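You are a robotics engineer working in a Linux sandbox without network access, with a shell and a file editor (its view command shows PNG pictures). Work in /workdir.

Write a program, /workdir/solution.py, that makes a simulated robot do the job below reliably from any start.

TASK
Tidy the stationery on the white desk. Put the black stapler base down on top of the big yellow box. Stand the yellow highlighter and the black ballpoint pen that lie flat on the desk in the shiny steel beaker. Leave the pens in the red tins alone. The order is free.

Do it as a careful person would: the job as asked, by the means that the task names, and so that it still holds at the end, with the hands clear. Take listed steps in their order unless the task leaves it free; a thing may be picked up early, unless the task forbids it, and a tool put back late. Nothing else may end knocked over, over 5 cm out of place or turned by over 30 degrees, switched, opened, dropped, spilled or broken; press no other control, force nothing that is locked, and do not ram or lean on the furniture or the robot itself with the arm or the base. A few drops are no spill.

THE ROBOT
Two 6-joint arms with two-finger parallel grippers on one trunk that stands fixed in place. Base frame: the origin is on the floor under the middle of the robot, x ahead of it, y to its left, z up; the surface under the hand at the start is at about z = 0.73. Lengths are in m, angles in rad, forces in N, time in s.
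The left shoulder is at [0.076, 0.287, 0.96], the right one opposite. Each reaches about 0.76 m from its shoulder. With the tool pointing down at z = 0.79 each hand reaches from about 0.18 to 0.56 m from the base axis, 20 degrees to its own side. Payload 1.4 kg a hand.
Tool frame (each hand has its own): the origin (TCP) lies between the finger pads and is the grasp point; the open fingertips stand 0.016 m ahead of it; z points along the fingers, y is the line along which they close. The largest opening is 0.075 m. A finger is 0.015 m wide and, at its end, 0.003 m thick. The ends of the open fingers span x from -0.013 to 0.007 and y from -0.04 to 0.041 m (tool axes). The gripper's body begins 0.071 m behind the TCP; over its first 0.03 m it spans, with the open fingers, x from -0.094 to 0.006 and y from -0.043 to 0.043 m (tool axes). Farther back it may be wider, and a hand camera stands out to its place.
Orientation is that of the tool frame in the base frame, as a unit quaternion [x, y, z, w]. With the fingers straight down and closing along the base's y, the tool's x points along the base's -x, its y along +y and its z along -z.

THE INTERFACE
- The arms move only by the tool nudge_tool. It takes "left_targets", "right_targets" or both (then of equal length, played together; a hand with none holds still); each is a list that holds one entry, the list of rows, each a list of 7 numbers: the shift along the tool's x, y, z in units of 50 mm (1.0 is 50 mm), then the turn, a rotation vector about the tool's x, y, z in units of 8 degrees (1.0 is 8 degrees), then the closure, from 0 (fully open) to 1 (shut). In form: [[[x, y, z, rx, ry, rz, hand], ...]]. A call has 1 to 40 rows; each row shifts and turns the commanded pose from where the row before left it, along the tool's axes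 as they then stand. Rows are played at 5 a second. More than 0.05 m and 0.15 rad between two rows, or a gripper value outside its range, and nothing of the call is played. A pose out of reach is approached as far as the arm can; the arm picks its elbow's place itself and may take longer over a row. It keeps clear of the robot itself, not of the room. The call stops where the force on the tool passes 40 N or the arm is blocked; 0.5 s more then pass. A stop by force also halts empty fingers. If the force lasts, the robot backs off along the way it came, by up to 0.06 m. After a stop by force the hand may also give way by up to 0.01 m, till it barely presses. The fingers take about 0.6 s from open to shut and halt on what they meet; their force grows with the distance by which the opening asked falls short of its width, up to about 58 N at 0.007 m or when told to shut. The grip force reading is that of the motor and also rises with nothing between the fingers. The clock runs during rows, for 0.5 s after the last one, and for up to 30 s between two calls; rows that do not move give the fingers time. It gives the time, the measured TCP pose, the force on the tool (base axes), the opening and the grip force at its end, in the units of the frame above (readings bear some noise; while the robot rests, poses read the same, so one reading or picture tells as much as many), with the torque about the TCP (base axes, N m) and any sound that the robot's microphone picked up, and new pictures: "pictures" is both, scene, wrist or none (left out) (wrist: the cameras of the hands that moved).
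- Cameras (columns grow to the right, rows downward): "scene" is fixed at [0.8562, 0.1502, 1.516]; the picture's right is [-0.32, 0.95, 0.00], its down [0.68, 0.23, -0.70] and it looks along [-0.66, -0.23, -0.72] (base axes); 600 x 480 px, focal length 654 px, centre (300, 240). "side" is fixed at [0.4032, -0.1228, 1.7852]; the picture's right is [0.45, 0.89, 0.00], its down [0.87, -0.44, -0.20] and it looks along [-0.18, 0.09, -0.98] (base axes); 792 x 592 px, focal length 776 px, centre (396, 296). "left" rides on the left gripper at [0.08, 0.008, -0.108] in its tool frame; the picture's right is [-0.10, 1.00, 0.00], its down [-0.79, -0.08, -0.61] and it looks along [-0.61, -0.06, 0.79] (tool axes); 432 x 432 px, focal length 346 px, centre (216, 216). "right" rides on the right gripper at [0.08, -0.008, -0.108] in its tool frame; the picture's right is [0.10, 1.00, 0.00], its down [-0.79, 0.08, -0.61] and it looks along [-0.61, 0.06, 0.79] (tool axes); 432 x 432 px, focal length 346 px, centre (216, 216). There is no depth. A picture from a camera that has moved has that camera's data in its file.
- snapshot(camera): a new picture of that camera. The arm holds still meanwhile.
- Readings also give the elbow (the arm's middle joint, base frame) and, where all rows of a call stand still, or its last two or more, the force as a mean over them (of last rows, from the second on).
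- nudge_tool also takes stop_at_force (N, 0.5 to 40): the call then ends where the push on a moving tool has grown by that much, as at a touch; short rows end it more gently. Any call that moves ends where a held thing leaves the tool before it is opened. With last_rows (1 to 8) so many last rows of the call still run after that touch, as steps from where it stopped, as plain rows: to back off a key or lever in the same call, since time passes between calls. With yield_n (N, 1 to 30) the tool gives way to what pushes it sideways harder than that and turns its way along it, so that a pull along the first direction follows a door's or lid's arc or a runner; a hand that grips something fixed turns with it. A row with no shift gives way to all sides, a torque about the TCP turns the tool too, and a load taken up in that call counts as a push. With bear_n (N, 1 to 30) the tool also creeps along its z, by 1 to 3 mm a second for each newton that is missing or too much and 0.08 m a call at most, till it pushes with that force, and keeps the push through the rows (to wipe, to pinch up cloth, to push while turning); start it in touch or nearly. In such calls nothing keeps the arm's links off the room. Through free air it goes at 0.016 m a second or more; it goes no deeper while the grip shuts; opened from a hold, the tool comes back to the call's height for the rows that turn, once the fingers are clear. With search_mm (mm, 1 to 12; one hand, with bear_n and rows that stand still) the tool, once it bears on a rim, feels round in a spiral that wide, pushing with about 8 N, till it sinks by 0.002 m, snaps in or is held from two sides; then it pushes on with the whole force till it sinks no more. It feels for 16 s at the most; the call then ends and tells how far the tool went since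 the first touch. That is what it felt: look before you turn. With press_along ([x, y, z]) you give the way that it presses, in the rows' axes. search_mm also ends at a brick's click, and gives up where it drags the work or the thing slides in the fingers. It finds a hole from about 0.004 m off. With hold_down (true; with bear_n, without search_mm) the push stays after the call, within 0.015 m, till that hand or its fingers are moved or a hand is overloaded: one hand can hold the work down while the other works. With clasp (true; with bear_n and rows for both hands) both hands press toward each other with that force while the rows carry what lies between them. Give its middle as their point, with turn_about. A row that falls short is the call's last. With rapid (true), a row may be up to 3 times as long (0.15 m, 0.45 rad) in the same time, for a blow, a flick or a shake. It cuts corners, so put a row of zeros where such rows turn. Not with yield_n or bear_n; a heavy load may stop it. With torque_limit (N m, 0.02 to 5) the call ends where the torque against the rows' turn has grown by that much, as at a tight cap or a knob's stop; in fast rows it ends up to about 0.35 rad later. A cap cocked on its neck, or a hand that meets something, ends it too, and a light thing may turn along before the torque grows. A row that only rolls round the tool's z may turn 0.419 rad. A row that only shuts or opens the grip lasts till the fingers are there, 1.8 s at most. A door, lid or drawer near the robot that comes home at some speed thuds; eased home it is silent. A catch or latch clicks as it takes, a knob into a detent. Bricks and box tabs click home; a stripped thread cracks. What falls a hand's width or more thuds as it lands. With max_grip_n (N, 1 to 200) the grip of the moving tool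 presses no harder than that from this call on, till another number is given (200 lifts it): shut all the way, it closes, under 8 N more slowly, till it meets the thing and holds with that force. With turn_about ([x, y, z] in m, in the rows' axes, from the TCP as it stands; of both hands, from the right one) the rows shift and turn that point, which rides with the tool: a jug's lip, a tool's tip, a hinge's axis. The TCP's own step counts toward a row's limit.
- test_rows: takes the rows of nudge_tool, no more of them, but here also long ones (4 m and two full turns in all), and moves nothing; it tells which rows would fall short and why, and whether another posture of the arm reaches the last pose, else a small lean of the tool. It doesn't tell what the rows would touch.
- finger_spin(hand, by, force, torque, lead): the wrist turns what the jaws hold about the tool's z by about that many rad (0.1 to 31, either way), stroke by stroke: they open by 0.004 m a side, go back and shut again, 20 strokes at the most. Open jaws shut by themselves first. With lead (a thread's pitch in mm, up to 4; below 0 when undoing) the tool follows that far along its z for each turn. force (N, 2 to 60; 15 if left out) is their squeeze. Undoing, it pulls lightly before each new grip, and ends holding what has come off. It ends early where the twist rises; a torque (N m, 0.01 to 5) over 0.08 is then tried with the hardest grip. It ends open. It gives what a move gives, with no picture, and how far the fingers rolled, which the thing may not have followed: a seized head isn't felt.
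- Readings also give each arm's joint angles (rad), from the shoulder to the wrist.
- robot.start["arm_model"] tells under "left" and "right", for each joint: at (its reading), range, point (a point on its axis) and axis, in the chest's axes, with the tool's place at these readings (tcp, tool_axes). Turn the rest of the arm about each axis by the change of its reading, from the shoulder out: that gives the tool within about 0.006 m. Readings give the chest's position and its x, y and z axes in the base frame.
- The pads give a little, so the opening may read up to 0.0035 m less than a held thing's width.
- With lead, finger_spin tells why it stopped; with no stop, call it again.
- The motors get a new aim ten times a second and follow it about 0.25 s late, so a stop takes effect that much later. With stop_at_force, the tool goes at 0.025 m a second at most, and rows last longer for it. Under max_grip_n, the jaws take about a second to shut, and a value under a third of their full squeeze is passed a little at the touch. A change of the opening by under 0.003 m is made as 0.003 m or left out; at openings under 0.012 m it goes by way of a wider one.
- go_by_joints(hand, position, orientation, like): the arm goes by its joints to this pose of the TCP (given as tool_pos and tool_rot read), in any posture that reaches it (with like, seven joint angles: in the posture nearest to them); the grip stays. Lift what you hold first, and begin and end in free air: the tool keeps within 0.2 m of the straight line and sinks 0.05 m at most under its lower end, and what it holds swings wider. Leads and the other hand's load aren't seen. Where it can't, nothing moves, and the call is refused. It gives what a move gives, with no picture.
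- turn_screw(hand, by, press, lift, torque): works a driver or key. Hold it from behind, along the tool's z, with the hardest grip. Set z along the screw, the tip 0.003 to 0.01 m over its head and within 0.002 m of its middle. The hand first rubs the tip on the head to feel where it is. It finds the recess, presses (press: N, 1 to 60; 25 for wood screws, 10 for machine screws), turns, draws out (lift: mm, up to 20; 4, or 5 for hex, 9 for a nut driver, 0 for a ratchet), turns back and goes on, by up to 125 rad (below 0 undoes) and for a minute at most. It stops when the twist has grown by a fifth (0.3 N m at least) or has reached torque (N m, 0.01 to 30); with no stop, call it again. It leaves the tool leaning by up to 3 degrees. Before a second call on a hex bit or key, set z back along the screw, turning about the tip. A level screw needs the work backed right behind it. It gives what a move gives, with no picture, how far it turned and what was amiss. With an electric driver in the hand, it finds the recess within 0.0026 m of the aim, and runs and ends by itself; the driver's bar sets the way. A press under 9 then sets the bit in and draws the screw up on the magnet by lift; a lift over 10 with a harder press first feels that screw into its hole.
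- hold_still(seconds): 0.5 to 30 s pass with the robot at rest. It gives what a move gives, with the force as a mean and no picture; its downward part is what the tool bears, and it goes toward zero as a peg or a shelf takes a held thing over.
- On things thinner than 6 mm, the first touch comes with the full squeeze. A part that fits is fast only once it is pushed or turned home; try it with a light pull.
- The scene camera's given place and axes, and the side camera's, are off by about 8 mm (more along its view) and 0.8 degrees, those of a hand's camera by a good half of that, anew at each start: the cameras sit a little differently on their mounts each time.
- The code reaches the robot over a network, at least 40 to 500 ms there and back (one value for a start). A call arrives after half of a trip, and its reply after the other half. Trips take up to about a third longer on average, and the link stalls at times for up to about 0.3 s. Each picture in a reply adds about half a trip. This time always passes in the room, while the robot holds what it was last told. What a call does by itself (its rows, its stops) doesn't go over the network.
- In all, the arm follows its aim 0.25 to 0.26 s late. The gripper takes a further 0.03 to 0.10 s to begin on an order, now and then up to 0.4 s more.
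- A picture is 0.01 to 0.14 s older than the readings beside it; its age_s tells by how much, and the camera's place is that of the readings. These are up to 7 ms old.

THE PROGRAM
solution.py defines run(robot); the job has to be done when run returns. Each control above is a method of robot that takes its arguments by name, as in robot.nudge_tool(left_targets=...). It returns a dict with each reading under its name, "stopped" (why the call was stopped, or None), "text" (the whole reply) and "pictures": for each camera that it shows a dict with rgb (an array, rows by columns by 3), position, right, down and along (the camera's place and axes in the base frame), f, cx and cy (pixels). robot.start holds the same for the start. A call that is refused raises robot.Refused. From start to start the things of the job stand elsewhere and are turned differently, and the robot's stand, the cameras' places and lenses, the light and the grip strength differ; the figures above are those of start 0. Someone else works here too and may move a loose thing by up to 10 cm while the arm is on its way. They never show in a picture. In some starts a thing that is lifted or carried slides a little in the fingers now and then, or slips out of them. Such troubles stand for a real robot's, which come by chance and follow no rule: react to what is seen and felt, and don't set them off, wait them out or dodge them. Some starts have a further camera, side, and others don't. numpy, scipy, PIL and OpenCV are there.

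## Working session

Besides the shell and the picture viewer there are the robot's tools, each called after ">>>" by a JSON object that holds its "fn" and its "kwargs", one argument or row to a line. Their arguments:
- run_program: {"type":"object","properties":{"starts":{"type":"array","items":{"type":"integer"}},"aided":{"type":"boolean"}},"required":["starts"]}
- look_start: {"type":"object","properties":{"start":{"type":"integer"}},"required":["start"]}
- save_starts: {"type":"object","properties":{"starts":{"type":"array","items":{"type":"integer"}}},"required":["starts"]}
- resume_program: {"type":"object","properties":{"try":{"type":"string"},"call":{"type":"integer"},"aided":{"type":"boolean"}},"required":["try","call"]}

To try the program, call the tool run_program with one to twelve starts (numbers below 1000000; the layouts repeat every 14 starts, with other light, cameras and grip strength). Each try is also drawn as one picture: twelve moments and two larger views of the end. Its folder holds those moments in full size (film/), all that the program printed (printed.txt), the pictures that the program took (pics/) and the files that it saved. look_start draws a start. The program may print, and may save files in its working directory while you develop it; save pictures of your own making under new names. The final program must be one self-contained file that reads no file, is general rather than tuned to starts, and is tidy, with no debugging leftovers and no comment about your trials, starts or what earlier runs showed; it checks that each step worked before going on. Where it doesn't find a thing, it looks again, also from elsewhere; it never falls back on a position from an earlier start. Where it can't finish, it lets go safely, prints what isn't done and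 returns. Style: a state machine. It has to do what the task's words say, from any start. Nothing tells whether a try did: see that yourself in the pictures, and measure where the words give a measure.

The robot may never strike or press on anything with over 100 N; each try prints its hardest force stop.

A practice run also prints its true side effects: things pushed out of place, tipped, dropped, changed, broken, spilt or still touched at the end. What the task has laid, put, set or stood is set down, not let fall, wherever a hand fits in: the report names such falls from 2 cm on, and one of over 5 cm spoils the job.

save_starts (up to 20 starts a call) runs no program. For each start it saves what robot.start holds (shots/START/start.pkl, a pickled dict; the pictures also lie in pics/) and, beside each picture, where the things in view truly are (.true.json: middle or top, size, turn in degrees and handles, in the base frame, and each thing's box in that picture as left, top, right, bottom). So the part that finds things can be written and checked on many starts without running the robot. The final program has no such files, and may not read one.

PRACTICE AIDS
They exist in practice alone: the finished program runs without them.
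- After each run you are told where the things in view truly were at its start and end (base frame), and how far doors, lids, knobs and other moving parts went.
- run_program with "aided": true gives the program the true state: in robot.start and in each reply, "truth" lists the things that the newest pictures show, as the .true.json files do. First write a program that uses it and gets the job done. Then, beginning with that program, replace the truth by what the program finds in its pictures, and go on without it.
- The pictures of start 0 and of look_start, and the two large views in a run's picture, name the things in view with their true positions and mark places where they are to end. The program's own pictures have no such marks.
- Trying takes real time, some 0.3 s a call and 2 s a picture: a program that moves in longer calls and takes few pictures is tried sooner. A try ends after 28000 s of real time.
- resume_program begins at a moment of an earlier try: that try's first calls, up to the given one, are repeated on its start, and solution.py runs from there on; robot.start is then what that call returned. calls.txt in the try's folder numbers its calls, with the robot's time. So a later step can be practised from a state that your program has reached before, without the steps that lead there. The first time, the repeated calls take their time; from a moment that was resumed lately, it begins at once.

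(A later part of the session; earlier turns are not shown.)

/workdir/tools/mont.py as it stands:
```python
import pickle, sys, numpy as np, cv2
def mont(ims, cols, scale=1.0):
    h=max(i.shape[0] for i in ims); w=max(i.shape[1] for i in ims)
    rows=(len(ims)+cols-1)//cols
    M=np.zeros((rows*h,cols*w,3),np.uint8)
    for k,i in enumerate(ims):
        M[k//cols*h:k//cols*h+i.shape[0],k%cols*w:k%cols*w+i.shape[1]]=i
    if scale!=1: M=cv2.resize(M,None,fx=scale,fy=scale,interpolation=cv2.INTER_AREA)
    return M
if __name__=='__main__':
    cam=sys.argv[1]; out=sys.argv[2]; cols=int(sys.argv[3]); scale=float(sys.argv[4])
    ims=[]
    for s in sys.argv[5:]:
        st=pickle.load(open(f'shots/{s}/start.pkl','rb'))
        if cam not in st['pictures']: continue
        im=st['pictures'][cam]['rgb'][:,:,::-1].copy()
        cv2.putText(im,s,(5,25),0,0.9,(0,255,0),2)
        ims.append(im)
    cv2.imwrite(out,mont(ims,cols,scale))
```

View /workdir/view/a.png

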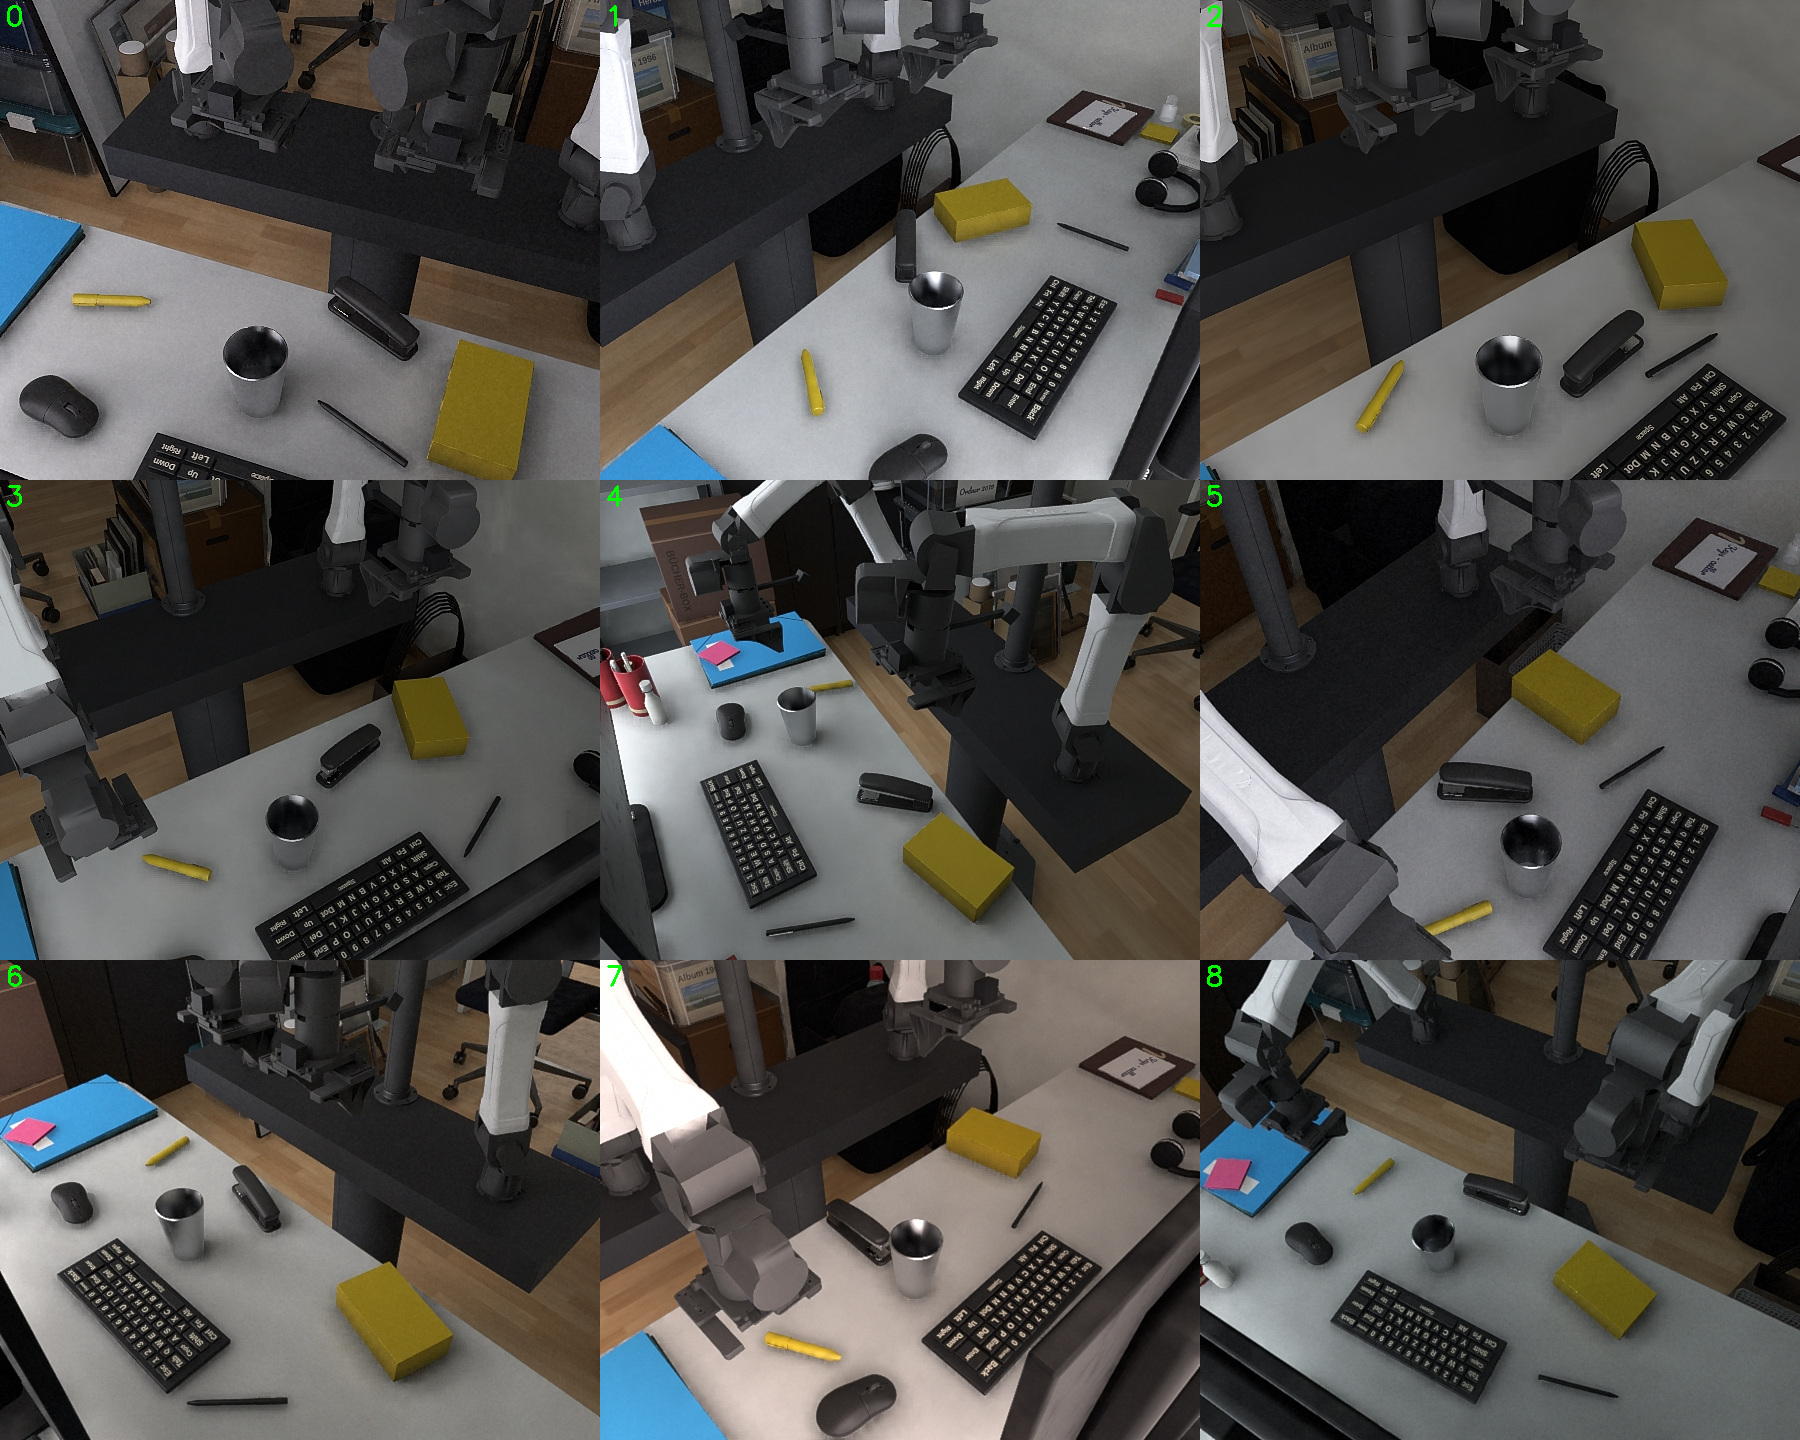

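View /workdir/view/b.png

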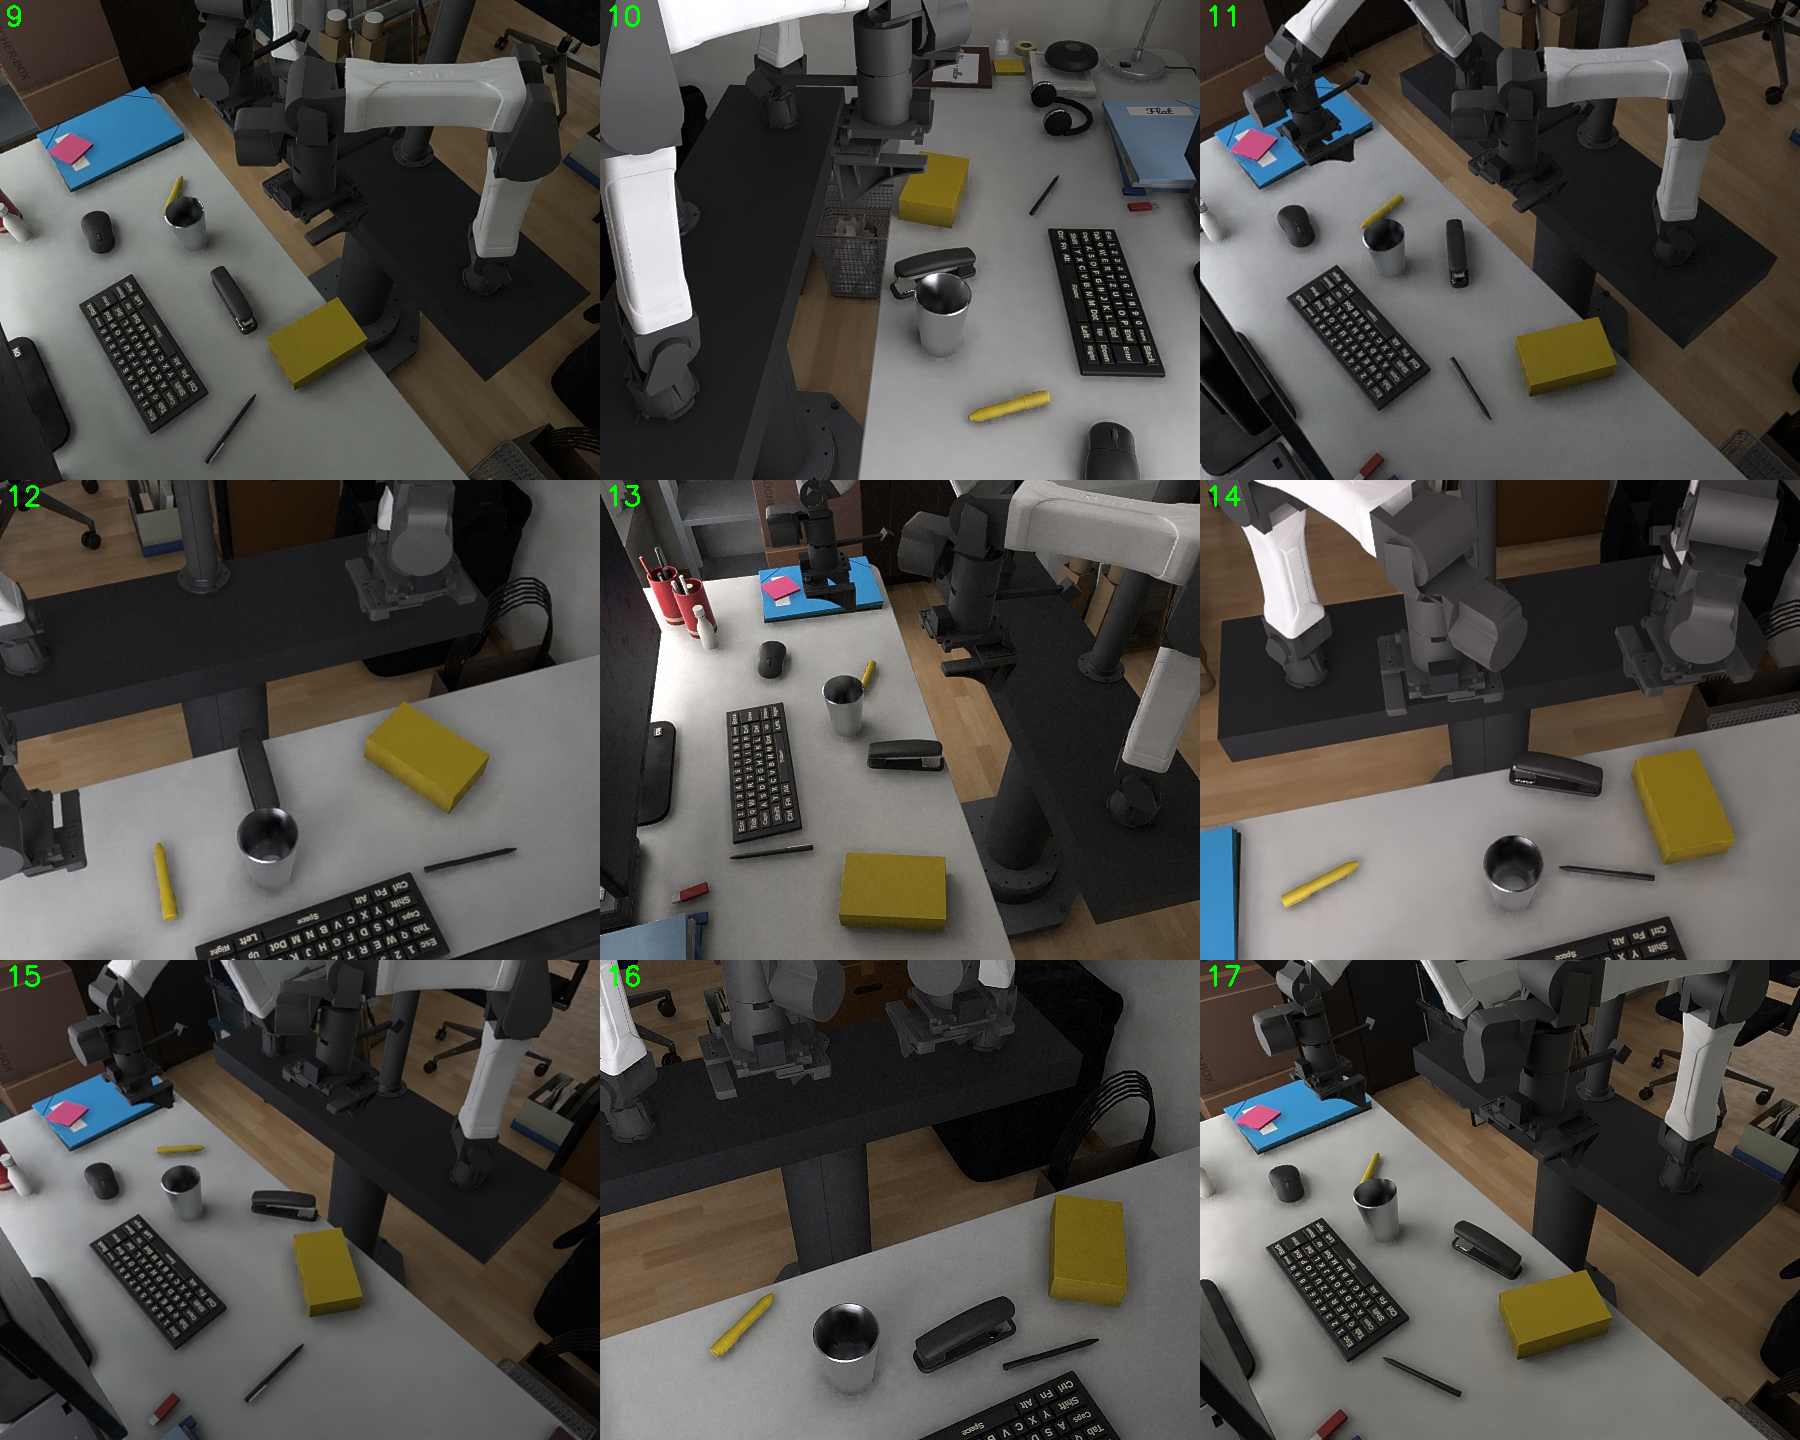

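```bash
cd /workdir && python3 tools/mont.py side view/a.png 3 0.8 1 2 3 4 5 6 7 8 9; python3 tools/mont.py left view/b.png 4 1 0 1 2 3 4 5 6 7 ;  python3 tools/mont.py right view/c.png 4 1 0 1 2 3 4 5 7 8
```

```text
(no output)
```

View /workdir/view/a.png

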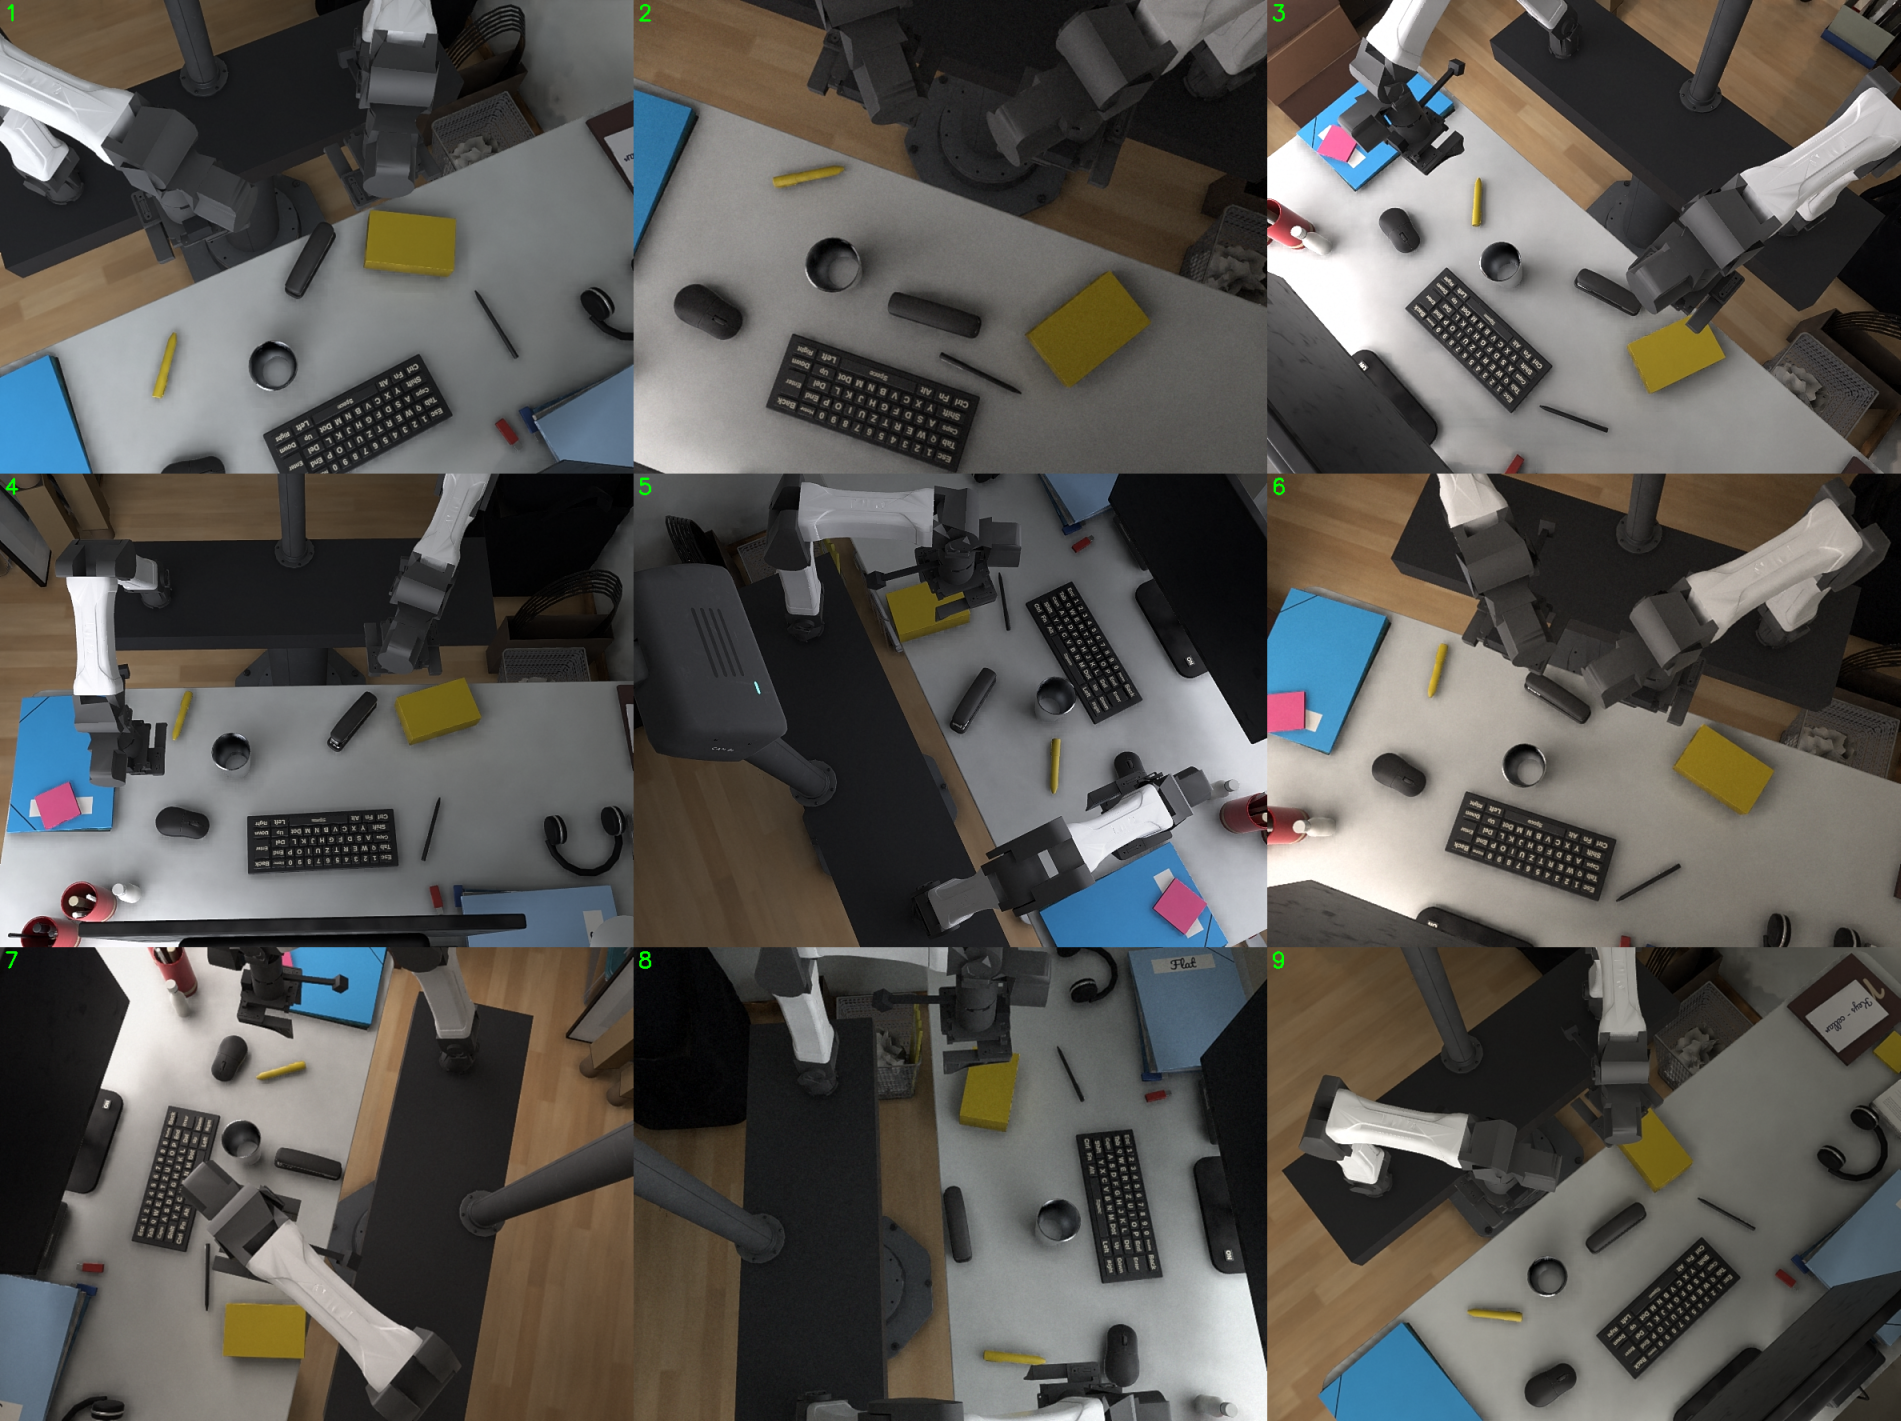

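View /workdir/view/b.png

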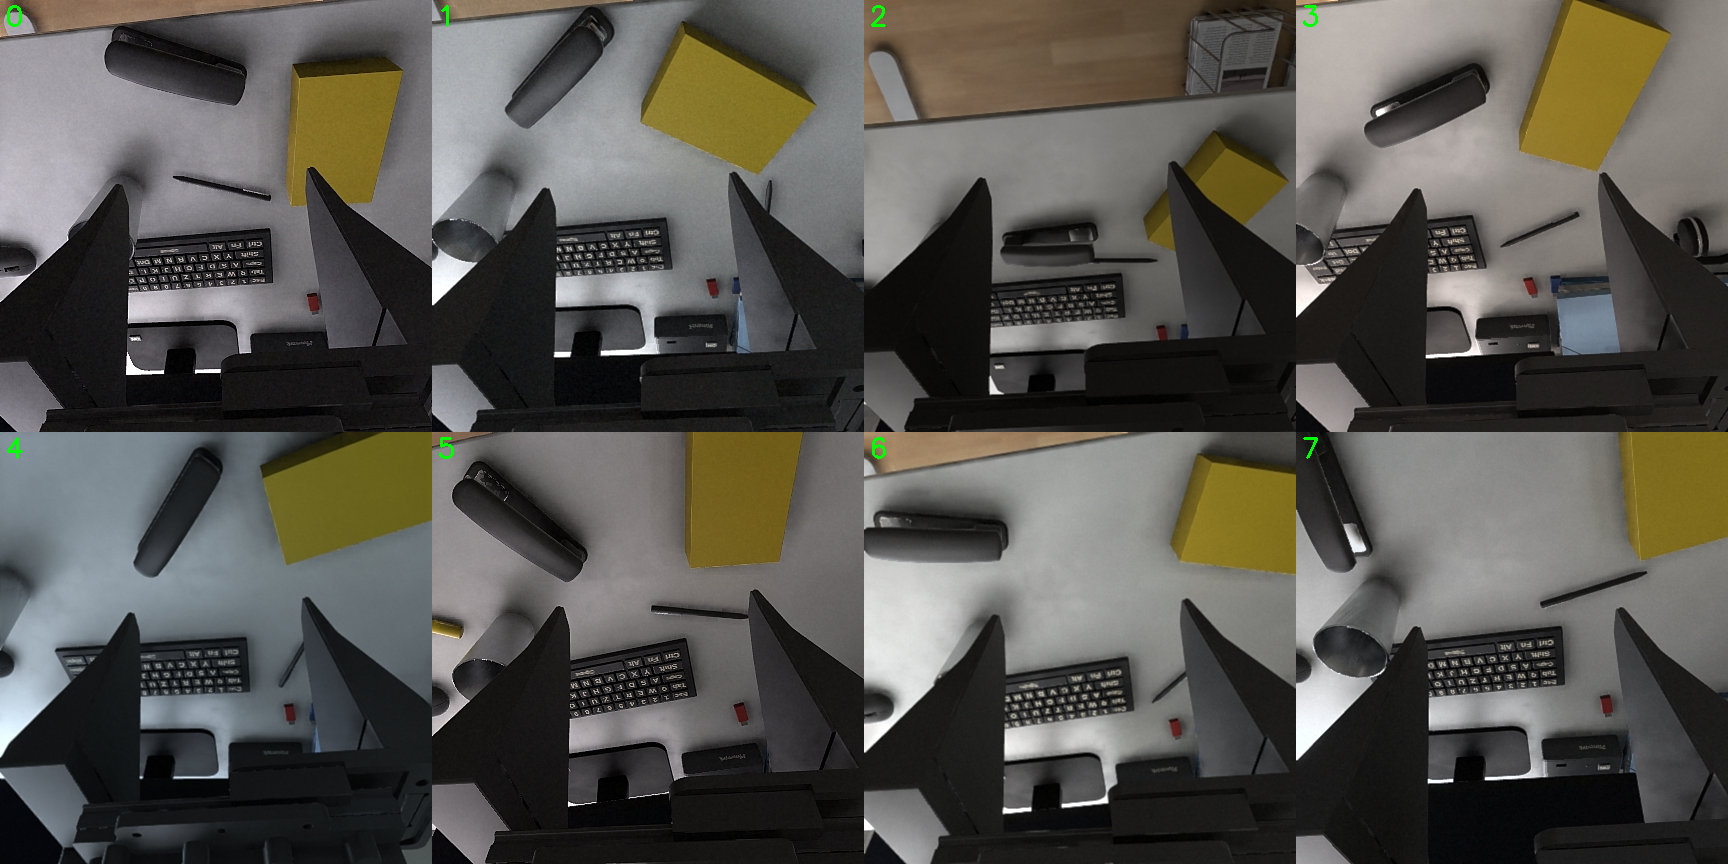

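View /workdir/view/c.png

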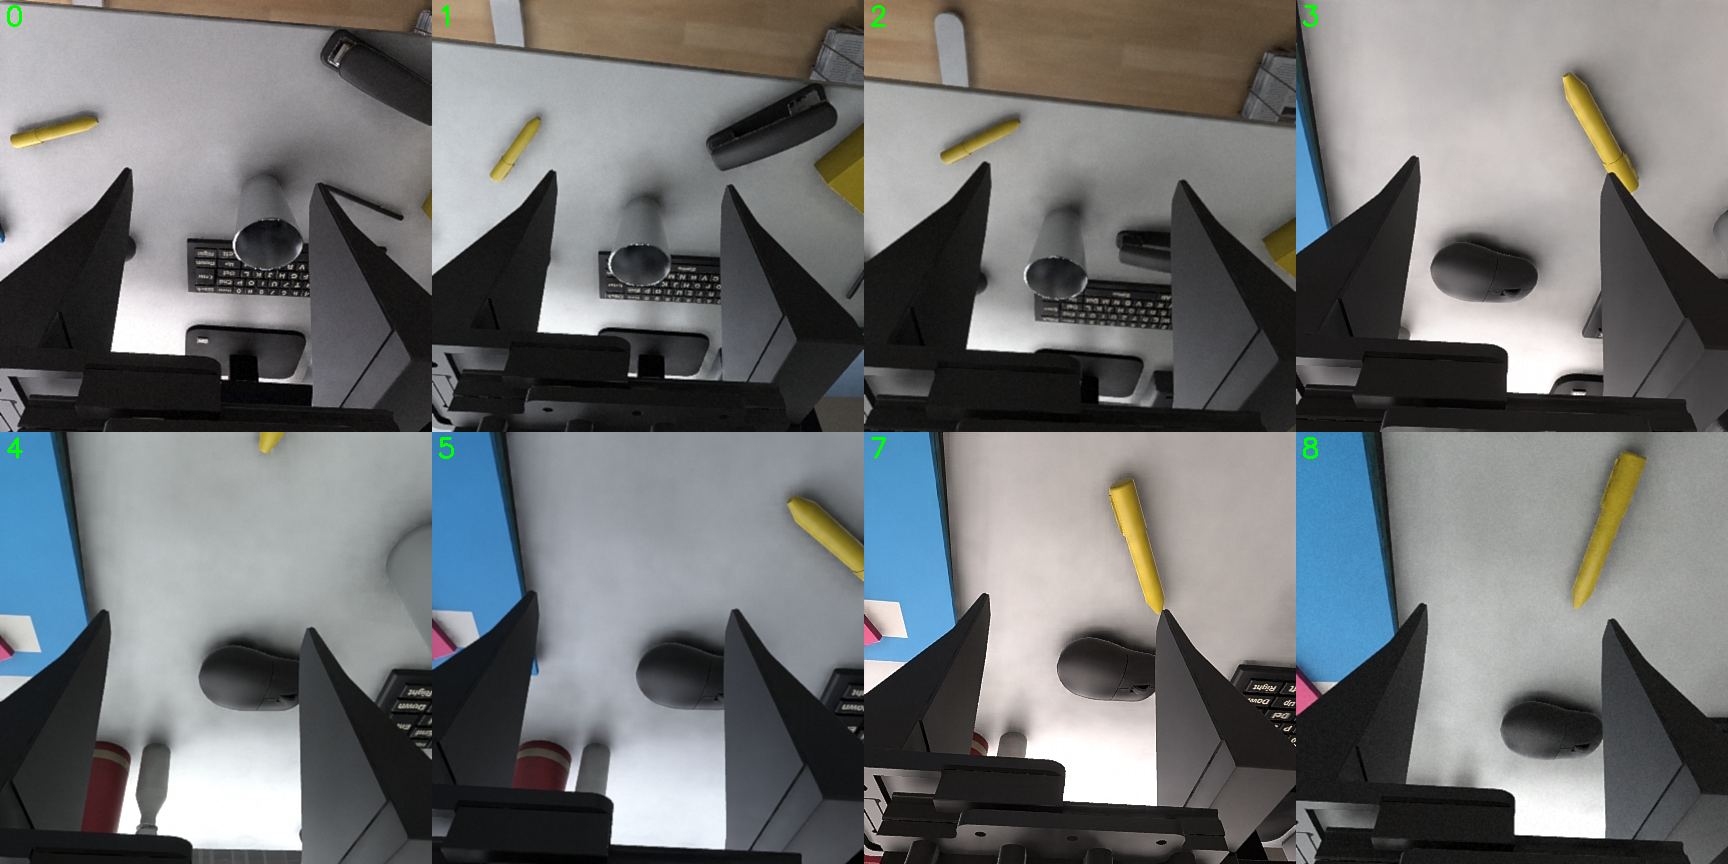

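```bash
cd /workdir && cat > solution.py <<'E'
import numpy as np, pickle, os, sys, time
from scipy.spatial.transform import Rotation as Rot
LOG=[]
def rec(tag, r, **kw):
    LOG.append(dict(tag=tag, r=r, **kw))
    return r
def pose(r,h):
    return np.array(r[h+'_tool_pos']), Rot.from_quat(r[h+'_tool_rot']).as_matrix()
DOWN=np.diag([-1.,1,-1])
def rows_to(p0,R0,p1,R1,g,step=0.03,ang=0.12):
    w=Rot.from_matrix(R0.T@R1).as_rotvec()
    n=int(max(1,np.ceil(np.linalg.norm(p1-p0)/step),np.ceil(np.linalg.norm(w)/ang)))
    rows=[];R=R0
    for i in range(n):
        rows.append([*(R.T@(p1-p0)/n/0.05),*(w/n/np.radians(8)),g])
        R=R@Rot.from_rotvec(w/n).as_matrix()
    return [[float(x) for x in r] for r in rows]
def run(robot):
    print(os.getcwd(), os.listdir('.'), sys.version, os.path.exists('/workdir/tools'), [a for a in dir(robot) if not a.startswith('_')])
    r=rec('start',robot.start)
    print(r.keys())
    h='left'
    p,R=pose(r,h)
    def go(p1,R1,g=0,pic='wrist',tag='go'):
        nonlocal p,R
        rows=rows_to(p,R,np.array(p1),R1,g)
        r=robot.nudge_tool(**{h+'_targets':[rows]},pictures=pic)
        p,R=np.array(p1),R1
        q,Q=pose(r,h)
        print(tag,len(rows),'t',r['time_s'],'cmd',p,'err mm',np.round((q-p)*1e3,1),'deg',np.round(np.degrees(Rot.from_matrix(Q@R.T).as_rotvec()),1),'F',r[h+'_ft_force'],r['stopped'],r[h+'_width'],r[h+'_grasp_force'])
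        return rec(tag,r,hand=h,p=p,R=R)
    def ori(yaw,tilt):
        return Rot.from_euler('z',yaw,degrees=True).as_matrix()@Rot.from_euler('y',tilt,degrees=True).as_matrix()@DOWN
    r=go([0.33,0.15,0.95],ori(0,0))
    print(r['text'])
    print(r.keys())
    go([0.33,0.15,0.95],ori(0,0),pic='none')
    go([0.33,0.15,0.95],ori(0,0),pic='none')
    r=robot.hold_still(seconds=2); print(r['text'])
    go([0.33,0.15,0.952],ori(0,0),pic='none')
    go([0.33,0.15,0.954],ori(0,0),pic='none')
    go([0.33,0.15,0.956],ori(0,0),pic='none')
    go([0.33,0.15,0.958],ori(0,0),pic='none')
    go([0.33,0.15,0.96],ori(0,0),pic='none')
    go([0.33,0.152,0.96],ori(0,0),pic='none')
    go([0.33,0.154,0.96],ori(0,0),pic='none')
    go([0.33,0.156,0.96],ori(0,0),pic='none')
    go([0.33,0.158,0.96],ori(0,0),pic='none')
    go([0.40,0.15,0.92],ori(0,0),g=0.5)
    go([0.45,0.15,0.90],ori(0,20),g=0.85)
    go([0.45,0.15,0.90],ori(45,20),g=1)
    go([0.45,0.15,0.90],ori(90,0),g=0,pic='both')
    go([0.40,0.12,0.90],ori(45,0))
    go([0.40,0.20,0.90],ori(-45,0))
    go([0.40,0.20,0.90],ori(-90,0),pic='both')
    go([0.45,0.20,0.90],ori(-90,20))
    go([0.40,0.10,0.92],ori(-30,-60),pic='both')
    go([0.35,0.15,0.95],ori(0,0))
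    t=robot.test_rows(left_targets=[rows_to(p,R,np.array([0.9,0.1,0.9]),R,0)])
    print(t)
    s=robot.snapshot(camera='scene'); print(s.keys(), s['text'])
    pickle.dump(LOG,open('log.pkl','wb'))
E
```

```text
(no output)
```

>>> {"fn": "run_program", "kwargs": {
  "starts": [0],
  "aided": true
}}

```text
start 0: the program ran to its end; ended at 36 s after 25 calls; force stops 0; side effects: none; picture: runs/002_start0/film.png
truly, at the start (base frame, m): stapler middle [0.267, 0.055, 0.746], turned 68.0 degrees; photo paper box middle [0.361, 0.226, 0.755], turned -1.0 degrees; highlighter middle [0.36, -0.322, 0.739], turned -72.0 degrees; steel beaker middle [0.433, -0.055, 0.785], turned -66.0 degrees; ballpoint pen middle [0.434, 0.087, 0.735], turned 71.0 degrees; stapler arm middle [0.268, 0.056, 0.771], turned to -0.0 degrees (shut 0.0, open 9.0); keyboard ctrl key middle [0.534, 0.128, 0.743], slid to -0.0 (shut 0.0, open 0.003); keyboard fn key middle [0.535, 0.099, 0.743], slid to -0.0 (shut 0.0, open 0.003); keyboard alt key middle [0.536, 0.07, 0.743], slid to -0.0 (shut 0.0, open 0.003); keyboard right key middle [0.542, -0.126, 0.743], slid to -0.0 (shut 0.0, open 0.003); keyboard left key middle [0.541, -0.088, 0.743], slid to -0.0 (shut 0.0, open 0.003); keyboard shift key middle [0.555, 0.119, 0.743], slid to -0.0 (shut 0.0, open 0.003); keyboard y key middle [0.556, 0.085, 0.743], slid to -0.0 (shut 0.0, open 0.003); keyboard space key middle [0.538, -0.006, 0.743], slid to -0.0 (shut 0.0, open 0.003); keyboard x key middle [0.557, 0.066, 0.743], slid to -0.0 (shut 0.0, open 0.003); keyboard down key middle [0.563, -0.126, 0.743], slid to -0.0 (shut 0.0, open 0.003)
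truly, at the end (base frame, m): stapler middle [0.267, 0.055, 0.746], turned 68.0 degrees; photo paper box middle [0.361, 0.226, 0.755], turned -1.0 degrees; highlighter middle [0.36, -0.322, 0.739], turned -72.0 degrees; steel beaker middle [0.433, -0.055, 0.785], turned -66.0 degrees; ballpoint pen middle [0.434, 0.087, 0.735], turned 71.0 degrees; stapler arm middle [0.268, 0.056, 0.771], turned to -0.0 degrees (shut 0.0, open 9.0); keyboard ctrl key middle [0.534, 0.128, 0.743], slid to -0.0 (shut 0.0, open 0.003); keyboard fn key middle [0.535, 0.099, 0.743], slid to -0.0 (shut 0.0, open 0.003); keyboard alt key middle [0.536, 0.07, 0.743], slid to -0.0 (shut 0.0, open 0.003); keyboard shift key middle [0.555, 0.119, 0.743], slid to -0.0 (shut 0.0, open 0.003); keyboard y key middle [0.556, 0.085, 0.743], slid to -0.0 (shut 0.0, open 0.003); keyboard x key middle [0.557, 0.066, 0.743], slid to -0.0 (shut 0.0, open 0.003); keyboard caps key middle [0.576, 0.125, 0.743], slid to -0.0 (shut 0.0, open 0.003); keyboard c key middle [0.557, 0.047, 0.743], slid to -0.0 (shut 0.0, open 0.003); keyboard a key middle [0.577, 0.096, 0.743], slid to -0.0 (shut 0.0, open 0.003); keyboard space key middle [0.538, -0.006, 0.743], slid to -0.0 (shut 0.0, open 0.003)
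truly, parts that move: stapler arm turns from 0 (shut) to 9 (open) degrees: -0 at the start, -0 to -0 on the way, -0 at the end; keyboard ctrl key slides from 0 (shut) to 3 (open) mm: -0 at the start, -0 to -0 on the way, -0 at the end; keyboard fn key slides from 0 (shut) to 3 (open) mm: -0 at the start, -0 to -0 on the way, -0 at the end; keyboard alt key slides from 0 (shut) to 3 (open) mm: -0 at the start, -0 to -0 on the way, -0 at the end; keyboard right key slides from 0 (shut) to 3 (open) mm: -0 at the start, -0 to -0 on the way, -0 at the end; keyboard left key slides from 0 (shut) to 3 (open) mm: -0 at the start, -0 to -0 on the way, -0 at the end; keyboard shift key slides from 0 (shut) to 3 (open) mm: -0 at the start, -0 to -0 on the way, -0 at the end; keyboard y key slides from 0 (shut) to 3 (open) mm: -0 at the start, -0 to -0 on the way, -0 at the end
 'size': [0.115, 0.016, 0.018], 'yaw': -72.0, 'tilt': 0, 'foot_top_z': [0.73, 0.748]}, {'name': 'steel beaker', 'centre': [0.433, -0.055, 0.785], 'size': [0.08, 0.076, 0.11], 'yaw': -66.0, 'tilt': 0, 'foot_top_z': [0.73, 0.84]}, {'name': 'ballpoint pen', 'centre': [0.434, 0.087, 0.735], 'size': [0.14, 0.009, 0.01], 'yaw': 71.0, 'tilt': 0, 'foot_top_z': [0.73, 0.74]}, {'name': 'stapler arm', 'centre': [0.268, 0.056, 0.771], 'handles': [[0.252, 0.018, 0.786]], 'moves': 'turns', 'axis': [0.93, -0.38, 0.0], 'pivot': [0.289, 0.11, 0.754], 'now': -0.0, 'shut_open': [0.0, 9.0]}, {'name': 'keyboard ctrl key', 'centre': [0.534, 0.128, 0.743], 'handles': [[0.534, 0.128, 0.745]], 'moves': 'slides', 'axis': [0.0, 0.0, -1.0], 'now': -0.0, 'shut_open': [0.0, 0.003]}, {'name': 'keyboard fn key', 'centre': [0.535, 0.099, 0.743], 'handles': [[0.535, 0.099, 0.745]], 'moves': 'slides', 'axis': [0.0, 0.0, -1.0], 'now': -0.0, 'shut_open':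 [0.0, 0.003]}, {'name': 'keyboard alt key', 'centre': [0.536, 0.07, 0.743], 'handles': [[0.536, 0.07, 0.745]], 'moves': 'slides', 'axis': [0.0, 0.0, -1.0], 'now': -0.0, 'shut_open': [0.0, 0.003]}, {'name': 'keyboard shift key', 'centre': [0.555, 0.119, 0.743], 'handles': [[0.555, 0.119, 0.745]], 'moves': 'slides', 'axis': [0.0, 0.0, -1.0], 'now': -0.0, 'shut_open': [0.0, 0.003]}, {'name': 'keyboard y key', 'centre': [0.556, 0.085, 0.743], 'handles': [[0.556, 0.085, 0.745]], 'moves': 'slides', 'axis': [0.0, 0.0, -1.0], 'now': -0.0, 'shut_open': [0.0, 0.003]}, {'name': 'keyboard x key', 'centre': [0.557, 0.066, 0.743], 'handles': [[0.557, 0.066, 0.745]], 'moves': 'slides', 'axis': [0.0, 0.0, -1.0], 'now': -0.0, 'shut_open': [0.0, 0.003]}, {'name': 'keyboard caps key', 'centre': [0.576, 0.125, 0.743], 'handles': [[0.576, 0.125, 0.745]], 'moves': 'slides', 'axis': [0.0, 0.0, -1.0], 'now': -0.0, 'shut_open': [0.0, 0.003]}, {'name': 'keyboard c key', 'centre': [0.557, 0.047, 0.743], 'handles': [[0.557, 0.047, 0.745]], 'moves': 'slides', 'axis': [0.0, 0.0, -1.0], 'now': -0.0, 'shut_open': [0.0, 0.003]}, {'name': 'keyboard a key', 'centre': [0.577, 0.096, 0.743], 'handles': [[0.577, 0.096, 0.745]], 'moves': 'slides', 'axis': [0.0, 0.0, -1.0], 'now': -0.0, 'shut_open': [0.0, 0.003]}, {'name': 'keyboard space key', 'centre': [0.538, -0.006, 0.743], 'handles': [[0.538, -0.006, 0.745]], 'moves': 'slides', 'axis': [0.0, 0.0, -1.0], 'now': -0.0, 'shut_open': [0.0, 0.003]}], 'pictures': {}}
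dict_keys(['stopped', 'text', 'taken', 'truth', 'pictures']) taken
```

```bash
cd /workdir && ls runs/002_start0 runs/002_start0/film | head -40; cut -c1-330 runs/002_start0/printed.txt | head -90; cat runs/002_start0/calls.txt | cut -c1-150 | head -8
```

```text
runs/002_start0:
calls.txt
film
film.png
log.pkl
pics
printed.txt
solution.py

runs/002_start0/film:
00_0s.png
01_6s.png
02_12s.png
03_12s.png
04_17s.png
05_21s.png
06_26s.png
07_28s.png
08_33s.png
09_33s.png
10_36s.png
11_36s.png
/workdir/runs/002_start0 ['.link', 'solution.py', 'printed.txt', 'pics'] 3.13.15 (main, Aug  5 2026, 12:25:43) [GCC 15.3.0] True ['Refused', 'start']
dict_keys(['stopped', 'text', 'time_s', 'left_tool_pos', 'left_tool_rot', 'left_ft_force', 'left_moment', 'left_width', 'left_grasp_force', 'left_joint angles', 'left_elbow', 'right_tool_pos', 'right_tool_rot', 'right_ft_force', 'right_moment', 'right_width', 'right_grasp_force', 'right_joint angles', 'right_elbow', 'chest posit
go 5 t 1.6 cmd [0.33 0.15 0.95] err mm [-1.3 -1.   5.1] deg [-0.5 -0.7  0.2] F [-2.6, 0.2, 0.3] None 0.0749 0.0
time_s: 1.6
left_tool_pos: [0.3287, 0.149, 0.9551]
left_tool_rot: [-0.002, 1.0, -0.004, 0.006]
left_ft_force: [-2.6, 0.2, 0.3]
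left_moment: [0.05, 0.04, 0.07]
left_width: 0.0749
left_grasp_force: 0.0
left_joint angles: [0.449, 0.278, 0.0, 1.606, 1.244, 1.571, 0.452]
left_elbow: [0.143, 0.2601, 1.214]
right_tool_pos: [0.2481, -0.1149, 1.0318]
right_tool_rot: [-0.001, 1.0, 0.0, 0.002]
right_ft_force: [0.7, -0.1, 0.1]
right_moment: [-0.02, 0.04, 0.02]
right_width: 0.0749
right_grasp_force: 0.0
right_joint angles: [0.675, 0.11, 0.0, 1.503, 1.525, 1.573, 0.672]
right_elbow: [0.098, -0.2689, 1.2219]
left joints allow a turn about the tool's z of: [2.618, -1.571]
chest position: [0.0002, -0.0001, 0.96]
chest axes: [[1.0, 0.0, 0.0], [0.0, 1.0, 0.0], [0.0, 0.0, 1.0]]
dict_keys(['stopped', 'text', 'time_s', 'left_tool_pos', 'left_tool_rot', 'left_ft_force', 'left_moment', 'left_width', 'left_grasp_force', 'left_joint angles', 'left_elbow', 'right_tool_pos', 'right_tool_rot', 'right_ft_force', 'right_moment', 'right_width', 'right_grasp_force', 'right_joint angles', 'right_elbow', "left joints
go 1 t 2.5 cmd [0.33 0.15 0.95] err mm [-1.3 -0.9  5.1] deg [-0.5 -0.7  0.2] F [-1.1, -0.3, 1.8] None 0.0749 0.1
go 1 t 3.3 cmd [0.33 0.15 0.95] err mm [-1.3 -0.9  5. ] deg [-0.5 -0.7  0.2] F [-1.2, -0.8, 2.5] None 0.0749 0.1
time_s: 5.9
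left_tool_pos: [0.3285, 0.1493, 0.9548]
left_tool_rot: [-0.002, 1.0, -0.004, 0.005]
left_ft_force: [0.3, 0.1, 2.4]
left_mean force: [-0.33, -0.54, 1.43]
left_moment: [0.06, 0.03, 0.02]
left_width: 0.0749
left_grasp_force: 0.1
left_joint angles: [0.449, 0.278, 0.0, 1.607, 1.244, 1.571, 0.452]
left_elbow: [0.143, 0.2601, 1.214]
right_tool_pos: [0.2481, -0.1149, 1.0317]
right_tool_rot: [-0.001, 1.0, 0.0, 0.002]
right_ft_force: [-0.3, -0.8, -0.1]
right_mean force: [0.07, 0.08, 0.05]
right_moment: [-0.02, -0.01, 0.02]
right_width: 0.0749
right_grasp_force: 0.1
right_joint angles: [0.675, 0.11, 0.0, 1.503, 1.525, 1.573, 0.672]
right_elbow: [0.098, -0.2689, 1.2219]
chest position: [0.0002, -0.0001, 0.96]
chest axes: [[1.0, 0.0, 0.0], [0.0, 1.0, 0.0], [0.0, 0.0, 1.0]]
go 1 t 6.7 cmd [0.33  0.15  0.952] err mm [-2.  -0.4  2.9] deg [-0.3 -0.5  0.1] F [-0.4, 0.3, 0.4] None 0.0749 0.0
go 1 t 7.5 cmd [0.33  0.15  0.954] err mm [-1.9  0.   0.7] deg [-0.2 -0.3  0.2] F [-4.2, 1.5, -1.5] None 0.0749 0.0
go 1 t 8.3 cmd [0.33  0.15  0.956] err mm [-1.9  0.1  0.3] deg [-0.2 -0.3  0.2] F [-4.4, 1.3, -2.3] None 0.0749 0.0
go 1 t 9.1 cmd [0.33  0.15  0.958] err mm [-1.6  0.   1. ] deg [-0.2 -0.3  0.2] F [-4.2, 1.4, -1.6] None 0.0749 0.1
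go 1 t 9.9 cmd [0.33 0.15 0.96] err mm [-2.   0.2 -0.1] deg [-0.1 -0.2  0.2] F [-4.1, 2.0, -2.5] None 0.0749 0.1
go 1 t 10.7 cmd [0.33  0.152 0.96 ] err mm [-1.1 -0.9  0.2] deg [-0.2 -0.3  0.2] F [-3.4, 1.3, -2.3] None 0.0749 0.1
go 1 t 11.5 cmd [0.33  0.154 0.96 ] err mm [-0.4 -1.6  0. ] deg [-0.2 -0.3  0.2] F [-1.4, 0.7, -0.8] None 0.0749 0.1
go 1 t 12.3 cmd [0.33  0.156 0.96 ] err mm [ 0.  -2.5  0.1] deg [-0.2 -0.3  0.2] F [1.0, 0.0, -0.2] None 0.0749 0.0
go 1 t 13.2 cmd [0.33  0.158 0.96 ] err mm [ 0.5 -2.4 -0.2] deg [-0.1 -0.3  0.2] F [3.8, -2.2, 1.4] None 0.0749 0.0
go 3 t 14.3 cmd [0.4  0.15 0.92] err mm [-4.9 -1.3  3.5] deg [0.  0.1 0.3] F [-8.2, 2.6, -2.1] None 0.0378 0.0
go 3 t 15.4 cmd [0.45 0.15 0.9 ] err mm [-26.7  -0.1  13.6] deg [  0.2 -10.4  -0.2] F [-12.1, 5.0, -2.4] None 0.0109 0.0
go 7 t 17.5 cmd [0.45 0.15 0.9 ] err mm [-26.1   0.    6.1] deg [ 0.7 -9.7 -0.6] F [7.2, -0.9, 0.4] None 0.0 44.5
go 8 t 20.8 cmd [0.45 0.15 0.9 ] err mm [-25.3   0.5   6.7] deg [-0.  -9.7 -0.1] F [-2.0, 1.5, -0.4] None 0.0749 0.0
go 7 t 22.9 cmd [0.4  0.12 0.9 ] err mm [-23.6   0.   -0.2] deg [-0.2 -9.9  0.6] F [7.6, -1.7, 0.8] None 0.0749 0.1
go 14 t 26.4 cmd [0.4 0.2 0.9] err mm [-26.   -1.2  -1.8] deg [ 0.1 -9.9  0.1] F [6.9, -2.8, 0.6] None 0.0749 0.0
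go 7 t 28.4 cmd [0.4 0.2 0.9] err mm [-24.1  -0.6  -0.8] deg [ 0.2 -9.6  0.6] F [6.0, -2.4, 1.3] None 0.0749 0.0
go 3 t 29.7 cmd [0.45 0.2  0.9 ] err mm [-27.7   1.8  10.4] deg [ -0.2 -10.1   0. ] F [-4.6, 2.7, -2.6] None 0.0749 0.0
go 15 t 33.4 cmd [0.4  0.1  0.92] err mm [-26.3  -0.4   4.8] deg [  0.  -10.5   0. ] F [1.3, 0.7, 3.2] None 0.0749 0.0
go 10 t 36.1 cmd [0.35 0.15 0.95] err mm [-35.9  -0.1  -8.2] deg [  0.2 -10.3  -0.3] F [-4.3, 3.2, -1.8] None 0.0749 0.1
{'stopped': None, 'text': 'left hand would fall short: row 7, 8, 9, 10, 11, 12, 13, 14, 15, 16, 17, 18, 19 (row 7: joint 4 at its end (1 is at the shoulder); short by 0.017 m and 0.0 rad; no clear posture reaches the last pose from here)', 'left hand would fall short': 'row 7, 8, 9, 10, 11, 12, 13, 14, 15, 16, 17, 18, 19 (row 7:
dict_keys(['stopped', 'text', 'taken', 'truth', 'pictures']) taken
1 1.6 s nudge_tool
2 2.5 s nudge_tool
3 3.3 s nudge_tool
4 5.9 s hold_still
5 6.7 s nudge_tool
6 7.5 s nudge_tool
7 8.3 s nudge_tool
8 9.1 s nudge_tool
```

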